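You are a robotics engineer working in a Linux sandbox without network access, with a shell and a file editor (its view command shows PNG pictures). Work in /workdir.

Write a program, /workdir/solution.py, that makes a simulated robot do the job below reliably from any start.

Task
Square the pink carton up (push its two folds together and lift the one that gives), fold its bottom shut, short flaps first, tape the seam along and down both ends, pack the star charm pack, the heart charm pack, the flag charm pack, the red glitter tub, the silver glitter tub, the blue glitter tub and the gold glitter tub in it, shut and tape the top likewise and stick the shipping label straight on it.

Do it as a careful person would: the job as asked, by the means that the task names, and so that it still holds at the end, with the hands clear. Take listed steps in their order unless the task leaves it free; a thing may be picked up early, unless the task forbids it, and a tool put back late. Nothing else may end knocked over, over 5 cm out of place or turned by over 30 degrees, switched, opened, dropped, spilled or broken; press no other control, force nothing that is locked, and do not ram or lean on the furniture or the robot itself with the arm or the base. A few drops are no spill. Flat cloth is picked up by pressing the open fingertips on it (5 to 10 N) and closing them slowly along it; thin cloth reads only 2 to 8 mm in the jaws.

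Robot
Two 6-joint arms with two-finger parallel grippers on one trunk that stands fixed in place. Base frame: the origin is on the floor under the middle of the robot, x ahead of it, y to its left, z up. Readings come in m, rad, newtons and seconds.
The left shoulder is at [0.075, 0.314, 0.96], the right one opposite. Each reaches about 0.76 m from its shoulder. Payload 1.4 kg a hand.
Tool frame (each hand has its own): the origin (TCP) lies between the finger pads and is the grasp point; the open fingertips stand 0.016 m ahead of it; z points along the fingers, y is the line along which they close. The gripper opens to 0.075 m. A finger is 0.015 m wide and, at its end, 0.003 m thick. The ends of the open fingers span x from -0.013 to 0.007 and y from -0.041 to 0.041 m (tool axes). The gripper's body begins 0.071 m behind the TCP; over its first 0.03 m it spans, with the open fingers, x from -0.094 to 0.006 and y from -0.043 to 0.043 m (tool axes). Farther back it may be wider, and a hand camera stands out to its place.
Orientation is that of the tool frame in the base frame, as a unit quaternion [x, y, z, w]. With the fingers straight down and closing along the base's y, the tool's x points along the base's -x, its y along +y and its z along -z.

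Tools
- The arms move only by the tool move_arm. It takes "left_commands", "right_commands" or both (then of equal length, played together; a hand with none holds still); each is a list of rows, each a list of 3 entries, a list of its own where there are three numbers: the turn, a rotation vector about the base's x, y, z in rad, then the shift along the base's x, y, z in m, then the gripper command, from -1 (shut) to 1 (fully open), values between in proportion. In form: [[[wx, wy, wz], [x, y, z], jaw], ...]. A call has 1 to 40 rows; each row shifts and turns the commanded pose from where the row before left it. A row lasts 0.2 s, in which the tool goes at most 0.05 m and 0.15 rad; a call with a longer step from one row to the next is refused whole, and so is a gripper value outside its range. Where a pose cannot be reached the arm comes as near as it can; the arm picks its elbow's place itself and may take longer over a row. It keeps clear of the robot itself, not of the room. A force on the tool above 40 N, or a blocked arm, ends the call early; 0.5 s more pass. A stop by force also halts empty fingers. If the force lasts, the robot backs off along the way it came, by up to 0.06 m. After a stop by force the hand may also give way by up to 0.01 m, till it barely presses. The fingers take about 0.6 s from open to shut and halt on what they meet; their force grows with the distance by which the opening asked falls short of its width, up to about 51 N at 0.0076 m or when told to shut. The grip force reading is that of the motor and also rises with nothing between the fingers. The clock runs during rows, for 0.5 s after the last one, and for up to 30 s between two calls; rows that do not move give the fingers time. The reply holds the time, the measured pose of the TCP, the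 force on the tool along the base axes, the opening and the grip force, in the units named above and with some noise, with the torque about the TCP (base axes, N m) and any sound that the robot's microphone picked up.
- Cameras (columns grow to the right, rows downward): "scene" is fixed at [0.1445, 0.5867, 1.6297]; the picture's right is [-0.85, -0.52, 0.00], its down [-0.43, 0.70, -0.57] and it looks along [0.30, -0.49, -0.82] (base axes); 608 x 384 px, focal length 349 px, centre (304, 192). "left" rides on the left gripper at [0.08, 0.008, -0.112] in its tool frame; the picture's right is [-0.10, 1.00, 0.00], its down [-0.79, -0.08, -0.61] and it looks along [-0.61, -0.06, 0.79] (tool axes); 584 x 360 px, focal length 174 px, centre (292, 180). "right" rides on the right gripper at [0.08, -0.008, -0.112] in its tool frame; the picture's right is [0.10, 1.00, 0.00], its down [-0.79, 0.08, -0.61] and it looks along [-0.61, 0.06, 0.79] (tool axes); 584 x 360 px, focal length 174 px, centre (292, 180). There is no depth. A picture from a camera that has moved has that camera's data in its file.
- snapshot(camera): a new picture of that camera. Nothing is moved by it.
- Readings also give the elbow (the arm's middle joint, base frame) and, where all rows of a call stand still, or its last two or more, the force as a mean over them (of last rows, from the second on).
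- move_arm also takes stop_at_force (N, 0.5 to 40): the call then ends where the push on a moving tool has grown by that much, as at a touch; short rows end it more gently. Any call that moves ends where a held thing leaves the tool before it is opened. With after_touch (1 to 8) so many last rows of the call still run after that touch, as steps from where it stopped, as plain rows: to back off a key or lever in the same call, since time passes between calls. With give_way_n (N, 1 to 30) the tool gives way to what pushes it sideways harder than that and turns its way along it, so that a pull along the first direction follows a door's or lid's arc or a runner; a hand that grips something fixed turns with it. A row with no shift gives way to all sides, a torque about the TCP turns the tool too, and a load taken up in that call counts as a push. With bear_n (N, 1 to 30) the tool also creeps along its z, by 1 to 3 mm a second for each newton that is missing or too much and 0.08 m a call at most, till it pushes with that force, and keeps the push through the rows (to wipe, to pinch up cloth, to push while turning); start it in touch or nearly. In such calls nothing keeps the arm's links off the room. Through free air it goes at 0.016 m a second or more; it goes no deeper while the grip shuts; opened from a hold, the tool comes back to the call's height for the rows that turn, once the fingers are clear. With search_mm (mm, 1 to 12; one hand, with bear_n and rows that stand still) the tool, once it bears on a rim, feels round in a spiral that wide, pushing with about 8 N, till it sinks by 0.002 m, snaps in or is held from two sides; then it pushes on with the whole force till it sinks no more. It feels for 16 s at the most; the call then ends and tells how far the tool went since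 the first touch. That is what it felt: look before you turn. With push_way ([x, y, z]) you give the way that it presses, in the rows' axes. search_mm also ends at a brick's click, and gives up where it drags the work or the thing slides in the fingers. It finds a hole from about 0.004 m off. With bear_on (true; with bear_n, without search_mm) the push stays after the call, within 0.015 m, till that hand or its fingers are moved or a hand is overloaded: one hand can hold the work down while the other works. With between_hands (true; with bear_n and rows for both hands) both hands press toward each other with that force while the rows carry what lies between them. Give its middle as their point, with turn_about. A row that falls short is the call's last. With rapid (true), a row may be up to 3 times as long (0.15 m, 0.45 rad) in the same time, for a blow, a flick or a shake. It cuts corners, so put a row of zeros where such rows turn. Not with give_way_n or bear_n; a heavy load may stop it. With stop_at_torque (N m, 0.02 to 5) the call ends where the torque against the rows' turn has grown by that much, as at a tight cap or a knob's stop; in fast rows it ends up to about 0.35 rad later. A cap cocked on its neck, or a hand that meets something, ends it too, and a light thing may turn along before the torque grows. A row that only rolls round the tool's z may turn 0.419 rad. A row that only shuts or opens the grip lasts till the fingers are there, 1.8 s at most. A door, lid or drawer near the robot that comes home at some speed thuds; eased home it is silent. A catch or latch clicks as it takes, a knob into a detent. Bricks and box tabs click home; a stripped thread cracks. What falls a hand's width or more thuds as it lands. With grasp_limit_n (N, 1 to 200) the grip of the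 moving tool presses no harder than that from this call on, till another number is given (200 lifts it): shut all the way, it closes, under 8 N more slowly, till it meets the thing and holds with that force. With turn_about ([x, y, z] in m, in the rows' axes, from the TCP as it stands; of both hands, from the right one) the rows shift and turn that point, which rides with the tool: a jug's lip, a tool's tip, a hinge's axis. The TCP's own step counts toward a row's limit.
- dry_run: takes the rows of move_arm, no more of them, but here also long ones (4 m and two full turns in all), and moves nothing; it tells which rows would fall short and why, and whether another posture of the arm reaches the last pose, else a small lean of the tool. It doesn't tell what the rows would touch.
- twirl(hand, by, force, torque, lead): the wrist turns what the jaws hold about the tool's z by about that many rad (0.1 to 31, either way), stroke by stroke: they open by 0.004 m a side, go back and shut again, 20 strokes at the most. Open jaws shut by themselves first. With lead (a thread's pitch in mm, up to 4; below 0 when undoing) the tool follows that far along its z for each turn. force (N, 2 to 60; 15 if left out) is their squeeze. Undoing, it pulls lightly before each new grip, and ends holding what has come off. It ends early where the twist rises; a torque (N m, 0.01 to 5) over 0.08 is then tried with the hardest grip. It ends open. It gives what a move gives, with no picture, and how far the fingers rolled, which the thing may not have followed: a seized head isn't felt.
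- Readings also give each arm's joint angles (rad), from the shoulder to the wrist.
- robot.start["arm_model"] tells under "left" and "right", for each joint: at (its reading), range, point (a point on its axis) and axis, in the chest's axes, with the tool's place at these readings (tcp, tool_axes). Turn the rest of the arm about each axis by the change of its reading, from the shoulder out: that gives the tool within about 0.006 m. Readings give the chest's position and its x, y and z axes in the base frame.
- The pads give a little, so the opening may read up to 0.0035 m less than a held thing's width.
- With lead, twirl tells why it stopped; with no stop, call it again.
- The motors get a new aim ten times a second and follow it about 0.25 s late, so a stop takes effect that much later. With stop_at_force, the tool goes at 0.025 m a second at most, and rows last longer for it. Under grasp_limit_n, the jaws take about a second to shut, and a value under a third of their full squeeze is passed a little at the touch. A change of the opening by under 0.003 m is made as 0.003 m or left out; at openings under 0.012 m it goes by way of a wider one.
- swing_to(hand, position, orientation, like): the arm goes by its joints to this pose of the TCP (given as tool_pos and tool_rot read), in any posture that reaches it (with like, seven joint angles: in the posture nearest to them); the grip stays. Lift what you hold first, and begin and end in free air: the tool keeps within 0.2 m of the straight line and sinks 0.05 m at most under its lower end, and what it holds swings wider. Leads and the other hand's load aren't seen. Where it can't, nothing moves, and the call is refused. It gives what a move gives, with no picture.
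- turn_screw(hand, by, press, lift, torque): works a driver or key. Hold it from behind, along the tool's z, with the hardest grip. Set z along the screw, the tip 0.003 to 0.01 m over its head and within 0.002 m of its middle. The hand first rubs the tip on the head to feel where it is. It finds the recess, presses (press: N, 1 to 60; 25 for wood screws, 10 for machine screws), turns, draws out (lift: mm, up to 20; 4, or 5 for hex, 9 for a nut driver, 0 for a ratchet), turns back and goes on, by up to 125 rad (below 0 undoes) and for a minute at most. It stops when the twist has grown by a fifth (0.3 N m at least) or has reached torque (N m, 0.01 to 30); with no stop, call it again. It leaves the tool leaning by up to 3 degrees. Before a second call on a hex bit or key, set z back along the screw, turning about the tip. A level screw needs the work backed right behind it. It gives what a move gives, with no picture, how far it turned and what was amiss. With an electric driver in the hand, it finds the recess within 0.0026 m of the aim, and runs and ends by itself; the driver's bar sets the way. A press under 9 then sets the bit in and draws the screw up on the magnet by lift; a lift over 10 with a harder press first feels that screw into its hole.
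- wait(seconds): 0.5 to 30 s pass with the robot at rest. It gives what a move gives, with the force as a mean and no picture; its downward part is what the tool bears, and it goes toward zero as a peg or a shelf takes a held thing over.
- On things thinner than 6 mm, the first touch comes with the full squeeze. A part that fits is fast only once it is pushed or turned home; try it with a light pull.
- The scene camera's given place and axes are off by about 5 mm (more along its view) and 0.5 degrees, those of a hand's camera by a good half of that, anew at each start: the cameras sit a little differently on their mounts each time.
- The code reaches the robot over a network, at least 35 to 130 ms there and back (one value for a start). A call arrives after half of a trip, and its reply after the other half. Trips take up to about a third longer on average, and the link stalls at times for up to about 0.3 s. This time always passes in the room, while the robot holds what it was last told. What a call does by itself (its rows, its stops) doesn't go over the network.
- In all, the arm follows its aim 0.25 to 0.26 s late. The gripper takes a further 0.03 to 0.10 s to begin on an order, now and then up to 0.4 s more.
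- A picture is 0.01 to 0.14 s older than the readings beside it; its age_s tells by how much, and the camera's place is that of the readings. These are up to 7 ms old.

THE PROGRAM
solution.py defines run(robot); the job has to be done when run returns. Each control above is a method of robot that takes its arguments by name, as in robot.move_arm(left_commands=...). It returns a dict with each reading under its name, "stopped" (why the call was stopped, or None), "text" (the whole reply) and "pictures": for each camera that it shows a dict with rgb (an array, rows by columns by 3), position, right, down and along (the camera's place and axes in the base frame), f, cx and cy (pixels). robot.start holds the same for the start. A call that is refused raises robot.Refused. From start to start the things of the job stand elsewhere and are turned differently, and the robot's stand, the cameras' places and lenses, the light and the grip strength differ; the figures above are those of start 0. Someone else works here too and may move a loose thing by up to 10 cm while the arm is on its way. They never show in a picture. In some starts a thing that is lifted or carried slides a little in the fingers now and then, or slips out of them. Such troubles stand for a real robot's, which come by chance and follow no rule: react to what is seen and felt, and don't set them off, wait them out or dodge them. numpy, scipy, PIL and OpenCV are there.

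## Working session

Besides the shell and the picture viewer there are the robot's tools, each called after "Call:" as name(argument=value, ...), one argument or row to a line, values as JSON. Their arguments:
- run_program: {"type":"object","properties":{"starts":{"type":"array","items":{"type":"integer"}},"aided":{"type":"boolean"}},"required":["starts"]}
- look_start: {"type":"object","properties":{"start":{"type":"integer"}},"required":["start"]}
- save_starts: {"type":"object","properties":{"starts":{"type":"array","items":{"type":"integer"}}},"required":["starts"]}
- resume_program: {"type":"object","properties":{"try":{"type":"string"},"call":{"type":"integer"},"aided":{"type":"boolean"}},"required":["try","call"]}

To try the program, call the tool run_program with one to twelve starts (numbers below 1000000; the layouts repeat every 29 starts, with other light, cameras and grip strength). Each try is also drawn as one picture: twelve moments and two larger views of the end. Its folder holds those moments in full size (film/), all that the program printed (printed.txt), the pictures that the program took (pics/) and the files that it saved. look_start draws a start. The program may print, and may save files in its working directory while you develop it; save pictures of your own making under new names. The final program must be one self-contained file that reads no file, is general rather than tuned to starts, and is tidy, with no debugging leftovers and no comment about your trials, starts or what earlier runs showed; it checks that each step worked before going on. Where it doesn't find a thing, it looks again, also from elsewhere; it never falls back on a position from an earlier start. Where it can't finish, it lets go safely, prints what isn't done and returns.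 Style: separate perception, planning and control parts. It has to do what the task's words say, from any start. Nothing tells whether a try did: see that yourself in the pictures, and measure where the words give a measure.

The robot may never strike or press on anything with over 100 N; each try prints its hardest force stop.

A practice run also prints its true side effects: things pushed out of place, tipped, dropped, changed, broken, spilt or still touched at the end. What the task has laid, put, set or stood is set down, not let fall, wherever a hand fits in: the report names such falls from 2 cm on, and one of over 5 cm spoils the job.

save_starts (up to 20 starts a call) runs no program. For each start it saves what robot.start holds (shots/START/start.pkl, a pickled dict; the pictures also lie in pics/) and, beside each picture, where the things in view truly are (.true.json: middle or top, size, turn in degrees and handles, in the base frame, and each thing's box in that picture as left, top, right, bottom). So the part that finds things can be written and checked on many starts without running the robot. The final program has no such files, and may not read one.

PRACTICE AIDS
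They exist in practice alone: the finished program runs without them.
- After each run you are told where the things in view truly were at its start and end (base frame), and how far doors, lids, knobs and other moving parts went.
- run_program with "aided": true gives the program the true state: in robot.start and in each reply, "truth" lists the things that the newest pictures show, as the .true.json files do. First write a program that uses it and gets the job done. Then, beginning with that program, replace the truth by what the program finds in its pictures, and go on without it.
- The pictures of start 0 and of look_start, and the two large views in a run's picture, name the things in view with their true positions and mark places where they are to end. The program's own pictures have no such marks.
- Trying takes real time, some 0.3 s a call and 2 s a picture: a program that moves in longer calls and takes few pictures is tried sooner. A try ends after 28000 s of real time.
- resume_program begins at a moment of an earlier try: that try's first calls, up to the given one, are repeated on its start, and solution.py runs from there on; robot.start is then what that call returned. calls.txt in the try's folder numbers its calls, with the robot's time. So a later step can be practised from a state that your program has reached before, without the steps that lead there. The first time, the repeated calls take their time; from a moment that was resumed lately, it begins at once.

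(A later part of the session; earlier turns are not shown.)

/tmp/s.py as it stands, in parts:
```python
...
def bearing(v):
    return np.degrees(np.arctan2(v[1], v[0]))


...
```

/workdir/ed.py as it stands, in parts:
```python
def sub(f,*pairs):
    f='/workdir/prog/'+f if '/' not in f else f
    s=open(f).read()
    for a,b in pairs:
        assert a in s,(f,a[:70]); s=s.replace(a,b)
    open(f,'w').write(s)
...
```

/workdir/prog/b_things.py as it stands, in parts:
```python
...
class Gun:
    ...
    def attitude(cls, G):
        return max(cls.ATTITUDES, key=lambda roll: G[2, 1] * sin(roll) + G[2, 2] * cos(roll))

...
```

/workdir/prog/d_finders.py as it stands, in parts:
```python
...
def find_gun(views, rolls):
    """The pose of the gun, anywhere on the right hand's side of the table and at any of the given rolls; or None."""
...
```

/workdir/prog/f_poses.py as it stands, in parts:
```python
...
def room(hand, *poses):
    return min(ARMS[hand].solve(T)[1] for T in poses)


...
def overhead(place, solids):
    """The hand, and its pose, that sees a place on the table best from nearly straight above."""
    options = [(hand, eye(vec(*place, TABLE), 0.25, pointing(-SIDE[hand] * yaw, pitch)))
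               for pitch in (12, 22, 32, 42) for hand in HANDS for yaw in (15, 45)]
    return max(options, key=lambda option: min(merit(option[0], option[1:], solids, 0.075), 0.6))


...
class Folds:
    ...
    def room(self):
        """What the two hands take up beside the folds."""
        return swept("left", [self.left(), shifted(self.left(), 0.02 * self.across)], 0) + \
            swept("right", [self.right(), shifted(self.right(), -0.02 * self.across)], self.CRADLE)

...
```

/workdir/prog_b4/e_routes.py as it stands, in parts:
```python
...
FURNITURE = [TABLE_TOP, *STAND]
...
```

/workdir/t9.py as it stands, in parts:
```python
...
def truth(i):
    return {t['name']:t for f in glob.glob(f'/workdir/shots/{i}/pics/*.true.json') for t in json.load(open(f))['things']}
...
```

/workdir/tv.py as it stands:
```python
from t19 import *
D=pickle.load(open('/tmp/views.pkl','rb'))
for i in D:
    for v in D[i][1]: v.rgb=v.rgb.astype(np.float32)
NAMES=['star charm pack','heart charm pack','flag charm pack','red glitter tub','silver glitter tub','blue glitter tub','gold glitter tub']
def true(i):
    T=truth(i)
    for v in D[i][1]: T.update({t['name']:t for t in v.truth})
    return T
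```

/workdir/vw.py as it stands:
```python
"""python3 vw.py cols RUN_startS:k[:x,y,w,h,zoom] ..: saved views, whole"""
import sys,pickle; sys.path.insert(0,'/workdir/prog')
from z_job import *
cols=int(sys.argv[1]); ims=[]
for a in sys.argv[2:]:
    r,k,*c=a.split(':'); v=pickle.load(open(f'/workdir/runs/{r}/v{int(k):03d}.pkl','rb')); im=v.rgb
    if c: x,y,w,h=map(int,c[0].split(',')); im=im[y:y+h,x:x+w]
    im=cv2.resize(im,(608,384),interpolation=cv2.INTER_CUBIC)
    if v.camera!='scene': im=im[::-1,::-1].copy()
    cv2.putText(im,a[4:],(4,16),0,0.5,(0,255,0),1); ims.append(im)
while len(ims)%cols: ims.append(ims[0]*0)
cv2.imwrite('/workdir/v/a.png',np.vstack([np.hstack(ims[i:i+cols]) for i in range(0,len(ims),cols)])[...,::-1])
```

```bash
cd /workdir; for s in 24 5 18 3; do grep "lost gun" runs/063_start$s/printed.txt | tail -n +2 | cut -c1-60| head -5; echo; done; cat > t66.py <<'E'
from tv import *
import d_finders,sys
def load(r,k):
    v=pickle.load(open(f'runs/{r}/v{k:03d}.pkl','rb')); v.rgb=np.float32(v.rgb); v.clear=np.float32(v.clear); v.layers={}; return v
ga=d_finders.gun_areas
def g(V,G):
    a=ga(V,G); print(Gun.attitude(G),np.round(G[:3,3]*1e3),round(bearing(G[:,0])),np.round(a*1e4).tolist()); return a
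d_finders.gun_areas=g
r=sys.argv[1]; V=[load(r,int(k)) for k in sys.argv[2:]]
G=find_gun(V,Gun.ATTITUDES); print(G is not None, V[0].truth.get('blue tape gun'))
E
```

```text
   lost gun [26, 27, 28, 29] False true [0.63, -0.525, 0.827
   lost gun [34, 35, 36, 37] False true [0.63, -0.525, 0.827
   lost gun [42, 43, 44, 45] False true [0.63, -0.525, 0.827
   lost gun [50, 51, 52, 53] False true [0.63, -0.525, 0.827

   lost gun [26, 27, 28, 29] (589,-597,769) y-126 roll 0 tru
   lost gun [26, 27, 28, 29, 30] (590,-597,769) y-127 roll 0
   lost gun [31, 32, 33, 34] (510,-597,769) y-61 roll 0 true
   lost gun [31, 32, 33, 34, 35] (511,-597,769) y-61 roll 0 
   lost gun [39, 40, 41, 42] (841,-982,767) y-39 roll 180 tr

   lost gun [26, 27, 28, 29] False true [0.486, -0.54, 0.82]
   lost gun [34, 35, 36, 37] (398,-518,790) y-10 roll -90 tr
   lost gun [34, 35, 36, 37, 38] (399,-518,790) y-11 roll -9
   lost gun [40, 41, 42, 43] (437,-471,769) y-32 roll 0 true
   lost gun [40, 41, 42, 43, 44] (437,-471,769) y-32 roll 0 

   lost gun [26, 27, 28, 29] False true [0.438, -0.502, 0.78
   lost gun [34, 35, 36, 37] (437,-502,790) y62 roll -90 tru
   lost gun [34, 35, 36, 37, 38] (447,-505,790) y58 roll -90
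   lost gun [40, 41, 42, 43] (454,-490,769) y-114 roll 0 tru
   lost gun [40, 41, 42, 43, 44] (454,-490,769) y-114 roll 0
```

```bash
cd /workdir; python3 t66.py 063_start3 26 27 28 29 | cut -c1-200; python3 vw.py 3 063_start24:34 063_start24:35 063_start24:37 063_start3:26 063_start3:27 063_start3:29 063_start21:26 063_start21:27 063_start5:48
```

```text
0 [495.0 -489.0 769.0] 34 [[456.0, 221.0], [182.0, 96.0]]
0 [476.0 -511.0 769.0] 33 [[457.0, 209.0], [149.0, 104.0]]
0 [502.0 -480.0 769.0] 35 [[458.0, 221.0], [194.0, 94.0]]
0 [435.0 -548.0 769.0] 29 [[464.0, 157.0], [136.0, 75.0]]
180 [458.0 -464.0 767.0] 77 [[143.0, 167.0], [47.0, 84.0]]
180 [482.0 -448.0 767.0] 70 [[156.0, 195.0], [47.0, 101.0]]
180 [447.0 -468.0 767.0] 83 [[125.0, 146.0], [52.0, 71.0]]
180 [470.0 -434.0 767.0] 77 [[157.0, 181.0], [49.0, 84.0]]
-90 [460.0 -487.0 790.0] 58 [[378.0, 211.0], [146.0, 118.0]]
-90 [444.0 -504.0 790.0] 60 [[361.0, 190.0], [133.0, 119.0]]
-90 [470.0 -488.0 790.0] 54 [[387.0, 218.0], [137.0, 119.0]]
-90 [450.0 -507.0 790.0] 55 [[388.0, 192.0], [128.0, 121.0]]
90 [437.0 -503.0 786.0] 65 [[331.0, 159.0], [126.0, 89.0]]
90 [425.0 -538.0 786.0] 55 [[307.0, 117.0], [126.0, 64.0]]
90 [477.0 -455.0 786.0] 61 [[320.0, 207.0], [156.0, 106.0]]
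90 [474.0 -467.0 786.0] 59 [[314.0, 205.0], [141.0, 109.0]]
False {'name': 'blue tape gun', 'centre': [0.335, -0.633, 0.82], 'size': [0.307, 0.125, 0.058], 'yaw': 38.0, 'tilt': 90, 'foot_top_z': [0.69, 0.949], 'handles': [[0.277, -0.678, 0.881]]}
```

View /workdir/v/a.png

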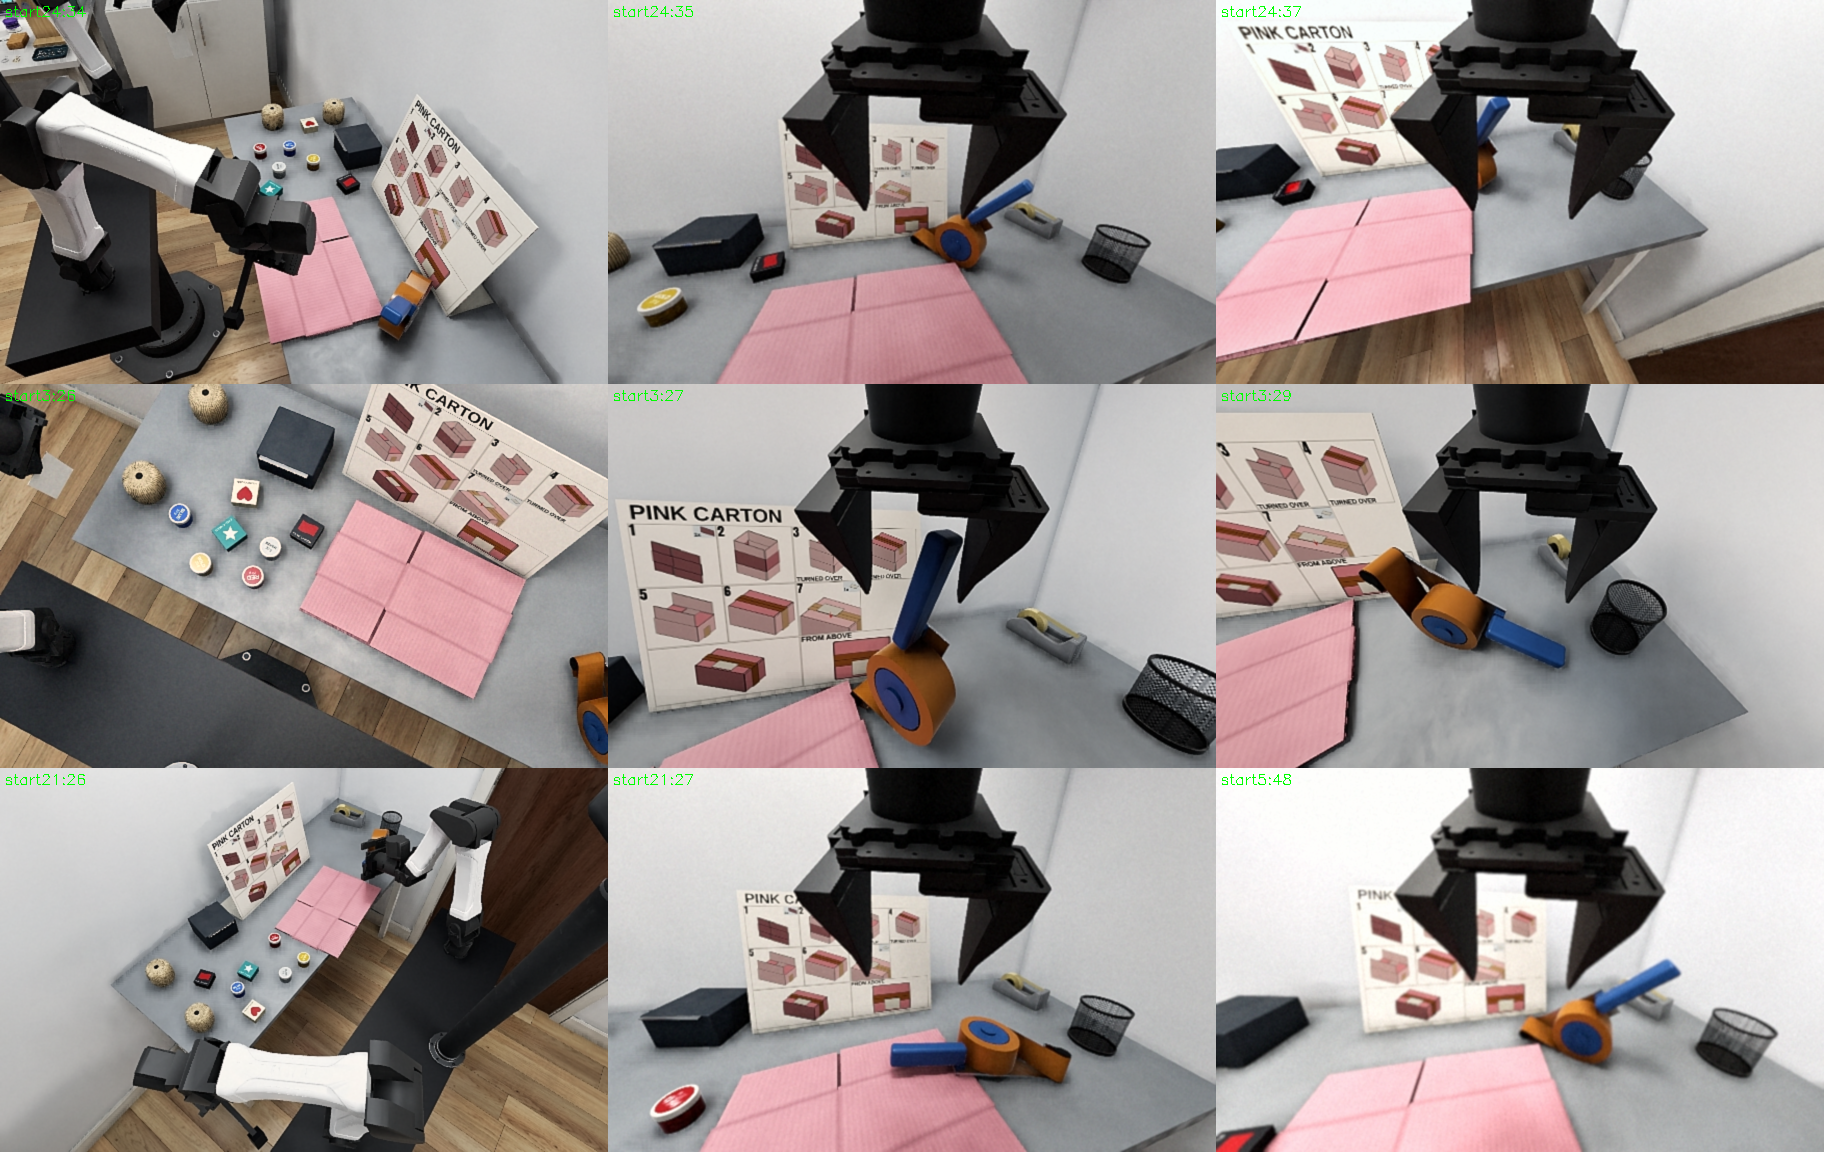

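```bash
cd /workdir; python3 - <<'E'
from ed import *
sub('prog/f_poses.py',("for pitch in (12, 22, 32, 42) for hand in HANDS for yaw in (15, 45)]","for pitch in (12, 22, 32, 42) for hand in HANDS for yaw in (15, 45, -15, -35)]"))
E
cat > t67.py <<'E'
import sys; sys.path.insert(0,'/workdir/prog')
from z_job import *
for x in (0.3,0.4,0.5,0.6,0.7):
    print(x,[round(float(room(*overhead(vec(x,y),FURNITURE))),2) for y in (-0.8,-0.7,-0.6,-0.4,-0.2,0,0.2,0.4)])
E
python3 t67.py; cat stub.py
```

```text
0.3 [0.46, 0.34, 0.59, 0.8, 0.83, 0.68, 0.83, 0.8]
0.4 [0.3, 0.27, 0.46, 0.74, 0.77, 0.54, 0.77, 0.74]
0.5 [0.38, 0.7, 0.43, 0.54, 0.57, 0.67, 0.57, 0.54]
0.6 [-0.23, 0.61, 0.6, 0.56, 0.64, 0.6, 0.64, 0.56]
0.7 [-0.85, -0.36, 0.31, 0.21, 0.21, 0.31, 0.21, 0.21]
import sys; sys.path.insert(0,'/workdir')
from dev import *
def run(robot): Dev(robot,verbose=('',),peek=('tape','long flap','lay the carton','label','square'),limit=1450).run()
```

```bash
cd /workdir; cp stub.py solution.py; rm -rf prog_b5; cp -r prog prog_b5; df -h /workdir | tail -1
```

```text
/dev/vda        252G   14G   68G  17% /
```

Call:
run_program(
  starts=[34,40,47,53,44,50,52,31,33,39,45,54],
  aided=true,
)

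```text
start 34: the program ran to its end; ended at 1205 s after 1160 calls; force stops 0; side effects: none; picture: runs/064_start34/film.png
truly, at the start (base frame, m): pink carton middle [0.504, -0.208, 0.742], turned -79.0 degrees; star charm pack middle [0.403, 0.083, 0.753], turned 178.0 degrees; pink carton inside top [0.46, -0.217, 0.818], turned -79.0 degrees; heart charm pack middle [0.559, 0.085, 0.753], turned 1.0 degrees; flag charm pack middle [0.511, -0.04, 0.753], turned 170.0 degrees; red glitter tub middle [0.41, -0.017, 0.758], turned 84.0 degrees; silver glitter tub middle [0.593, 0.221, 0.758], turned -98.0 degrees; blue glitter tub middle [0.493, 0.18, 0.758], turned -136.0 degrees; gold glitter tub middle [0.362, -0.082, 0.758], turned -26.0 degrees; shipping label middle [0.683, 0.137, 0.815], turned -102.0 degrees; pink carton left bottom flap middle [0.414, -0.191, 0.748], turned to 0.0 degrees (shut 90.0, open 0.0); pink carton front bottom flap middle [0.417, -0.226, 0.742], turned to 0.0 degrees (shut 90.0, open 0.0); pink carton left wall middle [0.497, -0.174, 0.748], turned to 2.0 degrees (shut 90.0, open 0.0); pink carton back bottom flap middle [0.446, -0.373, 0.751], turned to 0.0 degrees (shut 90.0, open 0.0); pink carton left top flap middle [0.58, -0.157, 0.748], turned to 0.0 degrees (shut 90.0, open 0.0); pink carton front top flap middle [0.591, -0.191, 0.742], turned to 0.0 degrees (shut 90.0, open 0.0)
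truly, at the end (base frame, m): pink carton middle [0.554, -0.096, 0.792], turned -41.0 degrees; shipping label middle [0.527, -0.126, 0.845], turned -132.0 degrees; ball of twine middle [0.5, 0.3, 0.775], turned 40.0 degrees; pink carton back wall middle [0.453, -0.212, 0.792], turned to 90.2 degrees (shut 90.0, open 0.0); pink carton back top flap middle [0.478, -0.184, 0.843], turned to 90.1 degrees (shut 90.0, open 0.0); pink carton left top flap middle [0.448, -0.106, 0.839], turned to 89.8 degrees (shut 90.0, open 0.0); pink carton front top flap middle [0.528, -0.125, 0.843], turned to 90.1 degrees (shut 90.0, open 0.0); pink carton left wall middle [0.419, -0.081, 0.792], turned to 89.8 degrees (shut 90.0, open 0.0); blue tape gun middle [0.595, -0.583, 0.769], turned 4.0 degrees
truly, parts that move: pink carton left bottom flap turns from 90 (shut) to 0 (open) degrees: 0 at the start, 0 to 130.4 on the way, 89.7 at the end; pink carton front bottom flap turns from 90 (shut) to 0 (open) degrees: 0 at the start, -10.7 to 90.3 on the way, 90 at the end; pink carton left wall turns from 90 (shut) to 0 (open) degrees: 2 at the start, 2 to 135.1 on the way, 89.8 at the end; pink carton back bottom flap turns from 90 (shut) to 0 (open) degrees: 0 at the start, -38 to 90.3 on the way, 90 at the end; pink carton left top flap turns from 90 (shut) to 0 (open) degrees: 0 at the start, -60.4 to 124.7 on the way, 89.8 at the end; pink carton front top flap turns from 90 (shut) to 0 (open) degrees: 0 at the start, 0 to 90.3 on the way, 90.1 at the end; pink carton back wall turns from 90 (shut) to 0 (open) degrees: 178 at the start, 45 to 178 on the way, 90.2 at the end; pink carton back top flap turns from 90 (shut) to 0 (open) degrees: 0 at the start, -41.4 to 90.3 on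 the way, 90.1 at the end
                                                                                                                                                                                                                                                                                                                                                                                                                                                                                                                                                                                                                                                                                                                                                                                                                                                                                                                                                                                                                                                                                                                                                                                                                                                                                                                                                                                                                                                                                                                                                                                                                                                                                                                                                                                                                                                                                                                                                                                                                                                                                                                                                                                                                                                                                                                                                                                                                                                                      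                                                                                                                            .

start 40: the program ran to its end; ended at 1340 s after 1258 calls; force stops 0; side effects: none; picture: runs/064_start40/film.png
truly, at the start (base frame, m): pink carton middle [0.477, -0.186, 0.742], turned -86.0 degrees; star charm pack middle [0.442, 0.076, 0.753], turned -90.0 degrees; pink carton inside top [0.433, -0.19, 0.818], turned -86.0 degrees; heart charm pack middle [0.506, 0.158, 0.753], turned 60.0 degrees; flag charm pack middle [0.519, 0.045, 0.753], turned -28.0 degrees; red glitter tub middle [0.351, 0.063, 0.758], turned -52.0 degrees; silver glitter tub middle [0.613, 0.154, 0.758], turned -170.0 degrees; blue glitter tub middle [0.389, 0.187, 0.758], turned -135.0 degrees; gold glitter tub middle [0.407, -0.012, 0.758], turned -59.0 degrees; shipping label middle [0.627, 0.01, 0.815], turned -66.0 degrees; pink carton left bottom flap middle [0.39, -0.158, 0.748], turned to 0.0 degrees (shut 90.0, open 0.0); pink carton front bottom flap middle [0.389, -0.193, 0.742], turned to 0.0 degrees (shut 90.0, open 0.0); pink carton left wall middle [0.475, -0.151, 0.748], turned to 2.0 degrees (shut 90.0, open 0.0); pink carton back bottom flap middle [0.4, -0.342, 0.751], turned to 0.0 degrees (shut 90.0, open 0.0); ball of twine middle [0.45, 0.3, 0.775], turned 40.0 degrees; pink carton right bottom flap middle [0.407, -0.377, 0.744], turned to -0.0 degrees (shut 90.0, open 0.0)
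truly, at the end (base frame, m): pink carton middle [0.504, -0.094, 0.792], turned -39.0 degrees; shipping label middle [0.477, -0.119, 0.845], turned -128.0 degrees; ball of twine middle [0.45, 0.3, 0.775], turned 40.0 degrees; pink carton back wall middle [0.411, -0.217, 0.792], turned to 92.6 degrees (shut 90.0, open 0.0); pink carton back top flap middle [0.435, -0.188, 0.843], turned to 90.2 degrees (shut 90.0, open 0.0); blue tape gun middle [0.477, -0.514, 0.769], turned 10.0 degrees; pink carton right top flap middle [0.513, -0.204, 0.839], turned to 89.9 degrees (shut 90.0, open 0.0); pink carton left top flap middle [0.401, -0.108, 0.839], turned to 89.9 degrees (shut 90.0, open 0.0); pink carton right wall middle [0.544, -0.227, 0.792], turned to 87.4 degrees (shut 90.0, open 0.0); pink carton front top flap middle [0.479, -0.124, 0.843], turned to 90.2 degrees (shut 90.0, open 0.0); pink carton left wall middle [0.371, -0.085, 0.792], turned to 87.4 degrees (shut 90.0, open 0.0); ball of twine middle [0.66, 0.27, 0.775], turned 0.0 degrees; pen pot middle [0.44, -0.795, 0.789], turned 0.0 degrees; carton leaflet middle [0.715, -0.28, 0.887], turned -90.0 degrees
truly, parts that move: pink carton left bottom flap turns from 90 (shut) to 0 (open) degrees: 0 at the start, 0 to 130.3 on the way, 89.7 at the end; pink carton front bottom flap turns from 90 (shut) to 0 (open) degrees: 0 at the start, -10.5 to 90.3 on the way, 90 at the end; pink carton left wall turns from 90 (shut) to 0 (open) degrees: 2 at the start, 2 to 135 on the way, 87.4 at the end; pink carton back bottom flap turns from 90 (shut) to 0 (open) degrees: 0 at the start, -37 to 90.3 on the way, 90 at the end; pink carton right bottom flap turns from 90 (shut) to 0 (open) degrees: -0 at the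 start, -0 to 136 on the way, 89.7 at the end; pink carton back wall turns from 90 (shut) to 0 (open) degrees: 178 at the start, 45 to 178 on the way, 92.6 at the end; pink carton back top flap turns from 90 (shut) to 0 (open) degrees: 0 at the start, -41.9 to 90.3 on the way, 90.2 at the end; pink carton left top flap turns from 90 (shut) to 0 (open) degrees: 0 at the start, -63 to 126.8 on the way, 89.9 at the end
                                                                                                                                                                                                                                                                                                                                                                                                                                                                                                                                                                                                                                                                                                                                                                                                                                                                                                                                                                                                                                                                                                                                                                                                                                                                                                                                                                                                                                                                                                                                                                                                                                                                                                                                                                                                                                                                                                                                                                                                                                                            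                                                                                                                                                                                                                                                                                                                                                                                                                                                                                                                                      .

start 47: the program ran to its end; ended at 1076 s after 1014 calls; force stops 0; side effects: none; picture: runs/064_start47/film.png
truly, at the start (base frame, m): pink carton middle [0.405, -0.112, 0.742], turned -87.0 degrees; star charm pack middle [0.525, 0.22, 0.753], turned -68.0 degrees; pink carton inside top [0.36, -0.115, 0.818], turned -87.0 degrees; heart charm pack middle [0.604, 0.268, 0.753], turned -3.0 degrees; flag charm pack middle [0.523, 0.114, 0.753], turned -113.0 degrees; red glitter tub middle [0.372, 0.06, 0.758], turned -109.0 degrees; silver glitter tub middle [0.337, 0.155, 0.758], turned -97.0 degrees; blue glitter tub middle [0.434, 0.19, 0.758], turned 41.0 degrees; gold glitter tub middle [0.445, 0.117, 0.758], turned -51.0 degrees; shipping label middle [0.642, 0.135, 0.815], turned -107.0 degrees; pink carton left bottom flap middle [0.318, -0.082, 0.748], turned to 0.0 degrees (shut 90.0, open 0.0); pink carton front bottom flap middle [0.316, -0.117, 0.742], turned to 0.0 degrees (shut 90.0, open 0.0); ball of twine middle [0.45, 0.4, 0.775], turned 40.0 degrees; pink carton left wall middle [0.403, -0.077, 0.748], turned to 2.0 degrees (shut 90.0, open 0.0); pink carton back bottom flap middle [0.325, -0.267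, 0.751], turned to 0.0 degrees (shut 90.0, open 0.0); pink carton back wall middle [0.414, -0.262, 0.751], turned to 178.0 degrees (shut 90.0, open 0.0)
truly, at the end (base frame, m): pink carton middle [0.509, -0.091, 0.792], turned -41.0 degrees; shipping label middle [0.486, -0.114, 0.845], turned -132.0 degrees; ball of twine middle [0.45, 0.4, 0.775], turned 40.0 degrees; pink carton back wall middle [0.409, -0.208, 0.792], turned to 90.3 degrees (shut 90.0, open 0.0); pink carton back top flap middle [0.434, -0.179, 0.843], turned to 90.1 degrees (shut 90.0, open 0.0); blue tape gun middle [0.503, -0.518, 0.769], turned 2.0 degrees; pink carton right top flap middle [0.514, -0.197, 0.839], turned to 89.8 degrees (shut 90.0, open 0.0); pen pot middle [0.44, -0.695, 0.789], turned 0.0 degrees; pink carton left top flap middle [0.403, -0.101, 0.839], turned to 89.8 degrees (shut 90.0, open 0.0); pink carton front top flap middle [0.484, -0.12, 0.843], turned to 90.0 degrees (shut 90.0, open 0.0); pink carton left wall middle [0.374, -0.076, 0.792], turned to 89.7 degrees (shut 90.0, open 0.0); ball of twine middle [0.66, 0.37, 0.775], turned 0.0 degrees
truly, parts that move: pink carton left bottom flap turns from 90 (shut) to 0 (open) degrees: 0 at the start, 0 to 131.7 on the way, 89.7 at the end; pink carton front bottom flap turns from 90 (shut) to 0 (open) degrees: 0 at the start, -9.8 to 90.3 on the way, 90 at the end; pink carton left wall turns from 90 (shut) to 0 (open) degrees: 2 at the start, 2 to 135.1 on the way, 89.7 at the end; pink carton back bottom flap turns from 90 (shut) to 0 (open) degrees: 0 at the start, -38.6 to 90.3 on the way, 90 at the end; pink carton back wall turns from 90 (shut) to 0 (open) degrees: 178 at the start, 45 to 178 on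 the way, 90.3 at the end; pink carton back top flap turns from 90 (shut) to 0 (open) degrees: 0 at the start, -41.9 to 90.3 on the way, 90.1 at the end; pink carton left top flap turns from 90 (shut) to 0 (open) degrees: 0 at the start, -60.9 to 123.2 on the way, 89.8 at the end; pink carton front top flap turns from 90 (shut) to 0 (open) degrees: 0 at the start, 0 to 90.3 on the way, 90 at the end
                                                                                                                                                                                                                                                                                                                                                                                                                                                                                                                                                                                                                                                                                                                                                                                                                                                                                                                                                                                                                                                                                                                                                                                                                                                                                                                                                                                                                                                                                                                                                                                                                                                                                                                                                                                                                                                                                                                                                                                                                                                                             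                                                                                                                                                                                                                                                                                                                                                                                                                                                                                                                     .

start 53: the program ran to its end; ended at 1273 s after 1155 calls; force stops 0; side effects: none; picture: runs/064_start53/film.png
truly, at the start (base frame, m): pink carton middle [0.503, -0.235, 0.742], turned -92.0 degrees; star charm pack middle [0.467, -0.068, 0.753], turned 126.0 degrees; pink carton inside top [0.459, -0.233, 0.818], turned -92.0 degrees; heart charm pack middle [0.664, 0.197, 0.753], turned -180.0 degrees; flag charm pack middle [0.689, -0.104, 0.753], turned -167.0 degrees; red glitter tub middle [0.474, 0.106, 0.758], turned 125.0 degrees; silver glitter tub middle [0.51, 0.004, 0.758], turned 83.0 degrees; blue glitter tub middle [0.566, 0.092, 0.758], turned 156.0 degrees; gold glitter tub middle [0.618, 0.008, 0.758], turned -111.0 degrees; shipping label middle [0.723, 0.02, 0.815], turned -90.0 degrees; pink carton left bottom flap middle [0.419, -0.197, 0.748], turned to 0.0 degrees (shut 90.0, open 0.0); pink carton front bottom flap middle [0.414, -0.232, 0.742], turned to 0.0 degrees (shut 90.0, open 0.0); pink carton left wall middle [0.504, -0.2, 0.748], turned to 2.0 degrees (shut 90.0, open 0.0); pink carton back bottom flap middle [0.409, -0.382, 0.751], turned to 0.0 degrees (shut 90.0, open 0.0); ball of twine middle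 [0.55, 0.25, 0.775], turned 40.0 degrees; pink carton left top flap middle [0.589, -0.203, 0.748], turned to 0.0 degrees (shut 90.0, open 0.0)
truly, at the end (base frame, m): pink carton middle [0.55, -0.09, 0.792], turned -39.0 degrees; shipping label middle [0.527, -0.12, 0.845], turned -130.0 degrees; pink carton back wall middle [0.454, -0.21, 0.792], turned to 90.8 degrees (shut 90.0, open 0.0); pink carton back top flap middle [0.478, -0.18, 0.843], turned to 90.2 degrees (shut 90.0, open 0.0); ball of twine middle [0.55, 0.25, 0.775], turned 40.0 degrees; pink carton right top flap middle [0.559, -0.197, 0.839], turned to 89.9 degrees (shut 90.0, open 0.0); pink carton left top flap middle [0.445, -0.103, 0.839], turned to 89.9 degrees (shut 90.0, open 0.0); pink carton front top flap middle [0.526, -0.119, 0.843], turned to 90.2 degrees (shut 90.0, open 0.0); pink carton left wall middle [0.416, -0.079, 0.792], turned to 89.2 degrees (shut 90.0, open 0.0)
truly, parts that move: pink carton left bottom flap turns from 90 (shut) to 0 (open) degrees: 0 at the start, 0 to 130 on the way, 89.7 at the end; pink carton front bottom flap turns from 90 (shut) to 0 (open) degrees: 0 at the start, -9 to 90.3 on the way, 90 at the end; pink carton left wall turns from 90 (shut) to 0 (open) degrees: 2 at the start, 2 to 135 on the way, 89.2 at the end; pink carton back bottom flap turns from 90 (shut) to 0 (open) degrees: 0 at the start, -37.8 to 90.3 on the way, 90 at the end; pink carton left top flap turns from 90 (shut) to 0 (open) degrees: 0 at the start, -49.5 to 126.5 on the way, 89.9 at the end; pink carton back wall turns from 90 (shut) to 0 (open) degrees: 178 at the start, 45 to 178 on the way, 90.8 at the end; pink carton back top flap turns from 90 (shut) to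 0 (open) degrees: 0 at the start, -40.5 to 90.3 on the way, 90.2 at the end; pink carton front top flap turns from 90 (shut) to 0 (open) degrees: 0 at the start, -0.4 to 90.3 on the way, 90.2 at the end
                                                                                                                                                                                                                                                                                                                                                                                                                                                                                                                                                                                                                                                                                                                                                                                                                                                                                                                                                                                                                                                                                                                                                                                                                                                                                                                                                                                                                                                                                                                                                                                                                                                                                                                                                                                                                                                                                                                                                                                                                                                                                                                                                                                                                                                                                    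                                                                                                                                                                                                                                                                                                              .

start 44: the program ran to its end; ended at 1279 s after 1174 calls; force stops 0; side effects: none; picture: runs/064_start44/film.png
truly, at the start (base frame, m): pink carton middle [0.444, -0.24, 0.742], turned -88.0 degrees; star charm pack middle [0.513, 0.076, 0.753], turned 114.0 degrees; pink carton inside top [0.399, -0.241, 0.818], turned -88.0 degrees; heart charm pack middle [0.407, -0.071, 0.753], turned -123.0 degrees; flag charm pack middle [0.388, 0.041, 0.753], turned -167.0 degrees; red glitter tub middle [0.561, -0.004, 0.758], turned 148.0 degrees; silver glitter tub middle [0.6, 0.116, 0.758], turned -47.0 degrees; blue glitter tub middle [0.385, 0.121, 0.758], turned 19.0 degrees; gold glitter tub middle [0.467, 0.003, 0.758], turned 99.0 degrees; shipping label middle [0.691, 0.058, 0.815], turned -104.0 degrees; pink carton left bottom flap middle [0.358, -0.208, 0.748], turned to 0.0 degrees (shut 90.0, open 0.0); pink carton front bottom flap middle [0.355, -0.243, 0.742], turned to 0.0 degrees (shut 90.0, open 0.0); pink carton left wall middle [0.443, -0.205, 0.748], turned to 2.0 degrees (shut 90.0, open 0.0); pink carton back bottom flap middle [0.36, -0.393, 0.751], turned to 0.0 degrees (shut 90.0, open 0.0); pink carton left top flap middle [0.527, -0.202, 0.748], turned to 0.0 degrees (shut 90.0, open 0.0); ball of twine middle [0.5, 0.25, 0.775], turned 40.0 degrees
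truly, at the end (base frame, m): pink carton middle [0.552, -0.097, 0.792], turned -41.0 degrees; shipping label middle [0.528, -0.127, 0.845], turned -131.0 degrees; pink carton back wall middle [0.451, -0.212, 0.792], turned to 90.2 degrees (shut 90.0, open 0.0); pink carton back top flap middle [0.476, -0.184, 0.843], turned to 90.1 degrees (shut 90.0, open 0.0); ball of twine middle [0.5, 0.25, 0.775], turned 40.0 degrees; pink carton left top flap middle [0.446, -0.106, 0.839], turned to 89.8 degrees (shut 90.0, open 0.0); blue tape gun middle [0.533, -0.649, 0.769], turned 8.0 degrees; pink carton front top flap middle [0.527, -0.125, 0.843], turned to 89.9 degrees (shut 90.0, open 0.0); pink carton left wall middle [0.418, -0.081, 0.792], turned to 89.8 degrees (shut 90.0, open 0.0)
truly, parts that move: pink carton left bottom flap turns from 90 (shut) to 0 (open) degrees: 0 at the start, 0 to 130.9 on the way, 89.7 at the end; pink carton front bottom flap turns from 90 (shut) to 0 (open) degrees: 0 at the start, -11.3 to 90.3 on the way, 89.9 at the end; pink carton left wall turns from 90 (shut) to 0 (open) degrees: 2 at the start, 2 to 135.1 on the way, 89.8 at the end; pink carton back bottom flap turns from 90 (shut) to 0 (open) degrees: 0 at the start, -37.8 to 90.3 on the way, 90 at the end; pink carton left top flap turns from 90 (shut) to 0 (open) degrees: 0 at the start, -61.6 to 123.1 on the way, 89.8 at the end; pink carton back wall turns from 90 (shut) to 0 (open) degrees: 178 at the start, 45 to 178 on the way, 90.2 at the end; pink carton back top flap turns from 90 (shut) to 0 (open) degrees: 0 at the start, -41.3 to 90.3 on the way, 90.1 at the end; pink carton front top flap turns from 90 (shut) to 0 (open) degrees: 0 at the start, -0.1 to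 90.3 on the way, 89.9 at the end
                                                                                                                                                                                                                                                                                                                                                                                                                                                                                                                                                                                                                                                                                                                                                                                                                                                                                                                                                                                                                                                                                                                                                                                                                                                                                                                                                                                                                                                                                                                                                                                                                                                                                                                                                                                                                                                                                                                                                                                                                                                                                                                                                                                                                                                                                                                                                                                                                                                              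                                                                                                                                    .

start 50: the program ran to its end; ended at 784 s after 757 calls; force stops 0; side effects: none; picture: runs/064_start50/film.png
truly, at the start (base frame, m): pink carton middle [0.494, -0.222, 0.742], turned -84.0 degrees; star charm pack middle [0.555, 0.092, 0.753], turned -170.0 degrees; pink carton inside top [0.45, -0.227, 0.818], turned -84.0 degrees; heart charm pack middle [0.447, 0.185, 0.753], turned 92.0 degrees; flag charm pack middle [0.645, 0.196, 0.753], turned -161.0 degrees; red glitter tub middle [0.563, -0.052, 0.758], turned 58.0 degrees; silver glitter tub middle [0.449, 0.033, 0.758], turned 130.0 degrees; blue glitter tub middle [0.532, 0.162, 0.758], turned -114.0 degrees; gold glitter tub middle [0.437, -0.048, 0.758], turned 106.0 degrees; shipping label middle [0.721, 0.043, 0.815], turned -101.0 degrees; pink carton left bottom flap middle [0.406, -0.197, 0.748], turned to 0.0 degrees (shut 90.0, open 0.0); pink carton front bottom flap middle [0.406, -0.232, 0.742], turned to 0.0 degrees (shut 90.0, open 0.0); pink carton left wall middle [0.49, -0.187, 0.748], turned to 2.0 degrees (shut 90.0, open 0.0); pink carton left top flap middle [0.575, -0.178, 0.748], turned to 0.0 degrees (shut 90.0, open 0.0); pink carton front top flap middle [0.582, -0.212, 0.742], turned to 0.0 degrees (shut 90.0, open 0.0); pink carton back bottom flap middle [0.423, -0.381, 0.751], turned to 0.0 degrees (shut 90.0, open 0.0)
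truly, at the end (base frame, m): pink carton middle [0.543, 0.061, 0.866], turned 135.0 degrees; star charm pack middle [0.57, 0.101, 0.753], turned 179.0 degrees; pink carton inside top [0.488, 0.007, 0.911], turned 135.0 degrees; flag charm pack middle [0.645, 0.196, 0.753], turned -161.0 degrees; red glitter tub middle [0.632, 0.112, 0.758], turned 42.0 degrees; silver glitter tub middle [0.525, 0.129, 0.758], turned 82.0 degrees; shipping label middle [0.721, 0.043, 0.815], turned -101.0 degrees; blue tape gun middle [0.519, -0.543, 0.769], turned 43.0 degrees; ball of twine middle [0.55, 0.3, 0.775], turned 40.0 degrees; pink carton right wall middle [0.408, 0.088, 0.866], turned to 88.3 degrees (shut 90.0, open 0.0); pink carton right bottom flap middle [0.434, 0.061, 0.913], turned to 90.0 degrees (shut 90.0, open 0.0); pink carton right top flap middle [0.408, 0.088, 0.782], turned to 1.1 degrees (shut 90.0, open 0.0); pink carton back wall middle [0.43, -0.044, 0.866], turned to 91.7 degrees (shut 90.0, open 0.0); pink carton back bottom flap middle [0.457, -0.017, 0.917], turned to 90.3 degrees (shut 90.0, open 0.0); pink carton back top flap middle [0.431, -0.043, 0.778], turned to 0.7 degrees (shut 90.0, open 0.0); pink carton front bottom flap middle [0.515, 0.035, 0.917], turned to 90.3 degrees (shut 90.0, open 0.0)
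truly, parts that move: pink carton left bottom flap turns from 90 (shut) to 0 (open) degrees: 0 at the start, 0 to 133.8 on the way, 90 at the end; pink carton front bottom flap turns from 90 (shut) to 0 (open) degrees: 0 at the start, -9.5 to 90.5 on the way, 90.3 at the end; pink carton left wall turns from 90 (shut) to 0 (open) degrees: 2 at the start, 2 to 135.1 on the way, 88.3 at the end; pink carton left top flap turns from 90 (shut) to 0 (open) degrees: 0 at the start, 0 to 0 on the way, 0 at the end; pink carton front top flap turns from 90 (shut) to 0 (open) degrees: 0 at the start, 0 to 3.9 on the way, 1.3 at the end; pink carton back bottom flap turns from 90 (shut) to 0 (open) degrees: 0 at the start, -38.2 to 90.3 on the way, 90.3 at the end; pink carton right bottom flap turns from 90 (shut) to 0 (open) degrees: -0 at the start, -0 to 132.9 on the way, 90 at the end; pink carton back wall turns from 90 (shut) to 0 (open) degrees: 178 at the start, 45 to 178 on the way, 91.7 at the end
                                                                                                                                                                                                                                                                                                                                                                                                                                                                                                                                                                                                                                                                                                                                                                                                                                                                                                                                                                                                                                                                                                                                                                                                                                                                                                                                                                                                                                        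                                                                                                                                                                                                                                                                                                                                                                                                                                                                                                                                                                                                                                                                                                                                                                                                                                                                                                                                                                                                                                                                                                                                                          .

start 52: the program ran to its end; ended at 1164 s after 1079 calls; force stops 0; side effects: none; picture: runs/064_start52/film.png
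truly, at the start (base frame, m): pink carton middle [0.528, -0.268, 0.742], turned -86.0 degrees; star charm pack middle [0.479, -0.019, 0.753], turned -6.0 degrees; pink carton inside top [0.483, -0.271, 0.818], turned -86.0 degrees; heart charm pack middle [0.518, 0.147, 0.753], turned -83.0 degrees; flag charm pack middle [0.576, -0.036, 0.753], turned 52.0 degrees; red glitter tub middle [0.42, 0.046, 0.758], turned 178.0 degrees; silver glitter tub middle [0.401, 0.179, 0.758], turned 171.0 degrees; blue glitter tub middle [0.706, 0.114, 0.758], turned 48.0 degrees; gold glitter tub middle [0.592, 0.168, 0.758], turned 105.0 degrees; shipping label middle [0.681, -0.002, 0.815], turned -94.0 degrees; ball of twine middle [0.5, 0.25, 0.775], turned 40.0 degrees; pink carton left bottom flap middle [0.44, -0.239, 0.748], turned to 0.0 degrees (shut 90.0, open 0.0); pink carton front bottom flap middle [0.439, -0.274, 0.742], turned to 0.0 degrees (shut 90.0, open 0.0); pink carton left wall middle [0.525, -0.233, 0.748], turned to 2.0 degrees (shut 90.0, open 0.0); pink carton back bottom flap middle [0.449, -0.424, 0.751], turned to 0.0 degrees (shut 90.0, open 0.0); pink carton left top flap middle [0.61, -0.228, 0.748], turned to 0.0 degrees (shut 90.0, open 0.0)
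truly, at the end (base frame, m): pink carton middle [0.556, -0.099, 0.792], turned -41.0 degrees; shipping label middle [0.53, -0.129, 0.845], turned -132.0 degrees; pink carton back wall middle [0.456, -0.216, 0.792], turned to 90.4 degrees (shut 90.0, open 0.0); pink carton back top flap middle [0.481, -0.187, 0.843], turned to 90.2 degrees (shut 90.0, open 0.0); ball of twine middle [0.5, 0.25, 0.775], turned 40.0 degrees; pink carton right top flap middle [0.561, -0.206, 0.839], turned to 89.9 degrees (shut 90.0, open 0.0); pink carton left top flap middle [0.45, -0.109, 0.839], turned to 89.9 degrees (shut 90.0, open 0.0); pink carton right wall middle [0.59, -0.231, 0.792], turned to 89.6 degrees (shut 90.0, open 0.0); pink carton front top flap middle [0.531, -0.128, 0.843], turned to 90.3 degrees (shut 90.0, open 0.0); blue tape gun middle [0.546, -0.632, 0.769], turned 12.0 degrees; pink carton left wall middle [0.421, -0.085, 0.792], turned to 89.6 degrees (shut 90.0, open 0.0)
truly, parts that move: pink carton left bottom flap turns from 90 (shut) to 0 (open) degrees: 0 at the start, 0 to 130.6 on the way, 89.7 at the end; pink carton front bottom flap turns from 90 (shut) to 0 (open) degrees: 0 at the start, -10.9 to 90.3 on the way, 90 at the end; pink carton left wall turns from 90 (shut) to 0 (open) degrees: 2 at the start, 2 to 135.1 on the way, 89.6 at the end; pink carton back bottom flap turns from 90 (shut) to 0 (open) degrees: 0 at the start, -38 to 90.3 on the way, 90 at the end; pink carton left top flap turns from 90 (shut) to 0 (open) degrees: 0 at the start, -57.5 to 124.7 on the way, 89.9 at the end; pink carton right bottom flap turns from 90 (shut) to 0 (open) degrees: -0 at the start, -0 to 132.6 on the way, 89.7 at the end; pink carton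 back wall turns from 90 (shut) to 0 (open) degrees: 178 at the start, 45 to 178 on the way, 90.4 at the end; pink carton right wall turns from 90 (shut) to 0 (open) degrees: 2 at the start, 2 to 135.1 on the way, 89.6 at the end
                                                                                                                                                                                                                                                                                                                                                                                                                                                                                                                                                                                                                                                                                                                                                                                                                                                                                                                                                                                                                                                                                                                                                                                                                                                                                                                                                                                                                                                                                                                                                                                                                                                                                                                                                                                                                                                                                                                                                                                                                                                                                                                                                                                                                                                          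                                                                                                                                                                                                                                                                                                                                        .

start 31: the program ran to its end; ended at 1251 s after 1166 calls; force stops 0; side effects: packing pot was pushed out of place; picture: runs/064_start31/film.png
truly, at the start (base frame, m): pink carton middle [0.425, -0.185, 0.742], turned -90.0 degrees; star charm pack middle [0.278, 0.175, 0.753], turned 107.0 degrees; pink carton inside top [0.38, -0.185, 0.818], turned -90.0 degrees; heart charm pack middle [0.382, 0.172, 0.753], turned -5.0 degrees; flag charm pack middle [0.398, -0.009, 0.753], turned -2.0 degrees; red glitter tub middle [0.486, 0.159, 0.758], turned -143.0 degrees; silver glitter tub middle [0.497, 0.038, 0.758], turned -173.0 degrees; blue glitter tub middle [0.531, -0.043, 0.758], turned 168.0 degrees; gold glitter tub middle [0.308, 0.011, 0.758], turned -171.0 degrees; shipping label middle [0.573, 0.07, 0.815], turned -90.0 degrees; pink carton left bottom flap middle [0.34, -0.15, 0.748], turned to 0.0 degrees (shut 90.0, open 0.0); ball of twine middle [0.4, 0.3, 0.775], turned 40.0 degrees; pink carton front bottom flap middle [0.336, -0.185, 0.742], turned to 0.0 degrees (shut 90.0, open 0.0); pink carton left wall middle [0.425, -0.15, 0.748], turned to 2.0 degrees (shut 90.0, open 0.0); pink carton back bottom flap middle [0.336, -0.335, 0.751], turned to 0.0 degrees (shut 90.0, open 0.0); pink carton back wall middle [0.425, -0.335, 0.751], turned to 178.0 degrees (shut 90.0, open 0.0)
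truly, at the end (base frame, m): pink carton middle [0.498, -0.091, 0.792], turned -40.0 degrees; shipping label middle [0.471, -0.113, 0.845], turned -129.0 degrees; ball of twine middle [0.4, 0.3, 0.775], turned 40.0 degrees; pink carton back wall middle [0.401, -0.21, 0.792], turned to 90.4 degrees (shut 90.0, open 0.0); pink carton back top flap middle [0.425, -0.18, 0.843], turned to 90.0 degrees (shut 90.0, open 0.0); blue tape gun middle [0.444, -0.578, 0.769], turned 10.0 degrees; pink carton right top flap middle [0.506, -0.197, 0.839], turned to 89.7 degrees (shut 90.0, open 0.0); pink carton left top flap middle [0.393, -0.103, 0.839], turned to 89.7 degrees (shut 90.0, open 0.0); pink carton front top flap middle [0.474, -0.12, 0.843], turned to 89.8 degrees (shut 90.0, open 0.0); pink carton left wall middle [0.363, -0.079, 0.792], turned to 89.6 degrees (shut 90.0, open 0.0); ball of twine middle [0.61, 0.27, 0.775], turned 0.0 degrees; carton leaflet middle [0.664, -0.28, 0.887], turned -90.0 degrees
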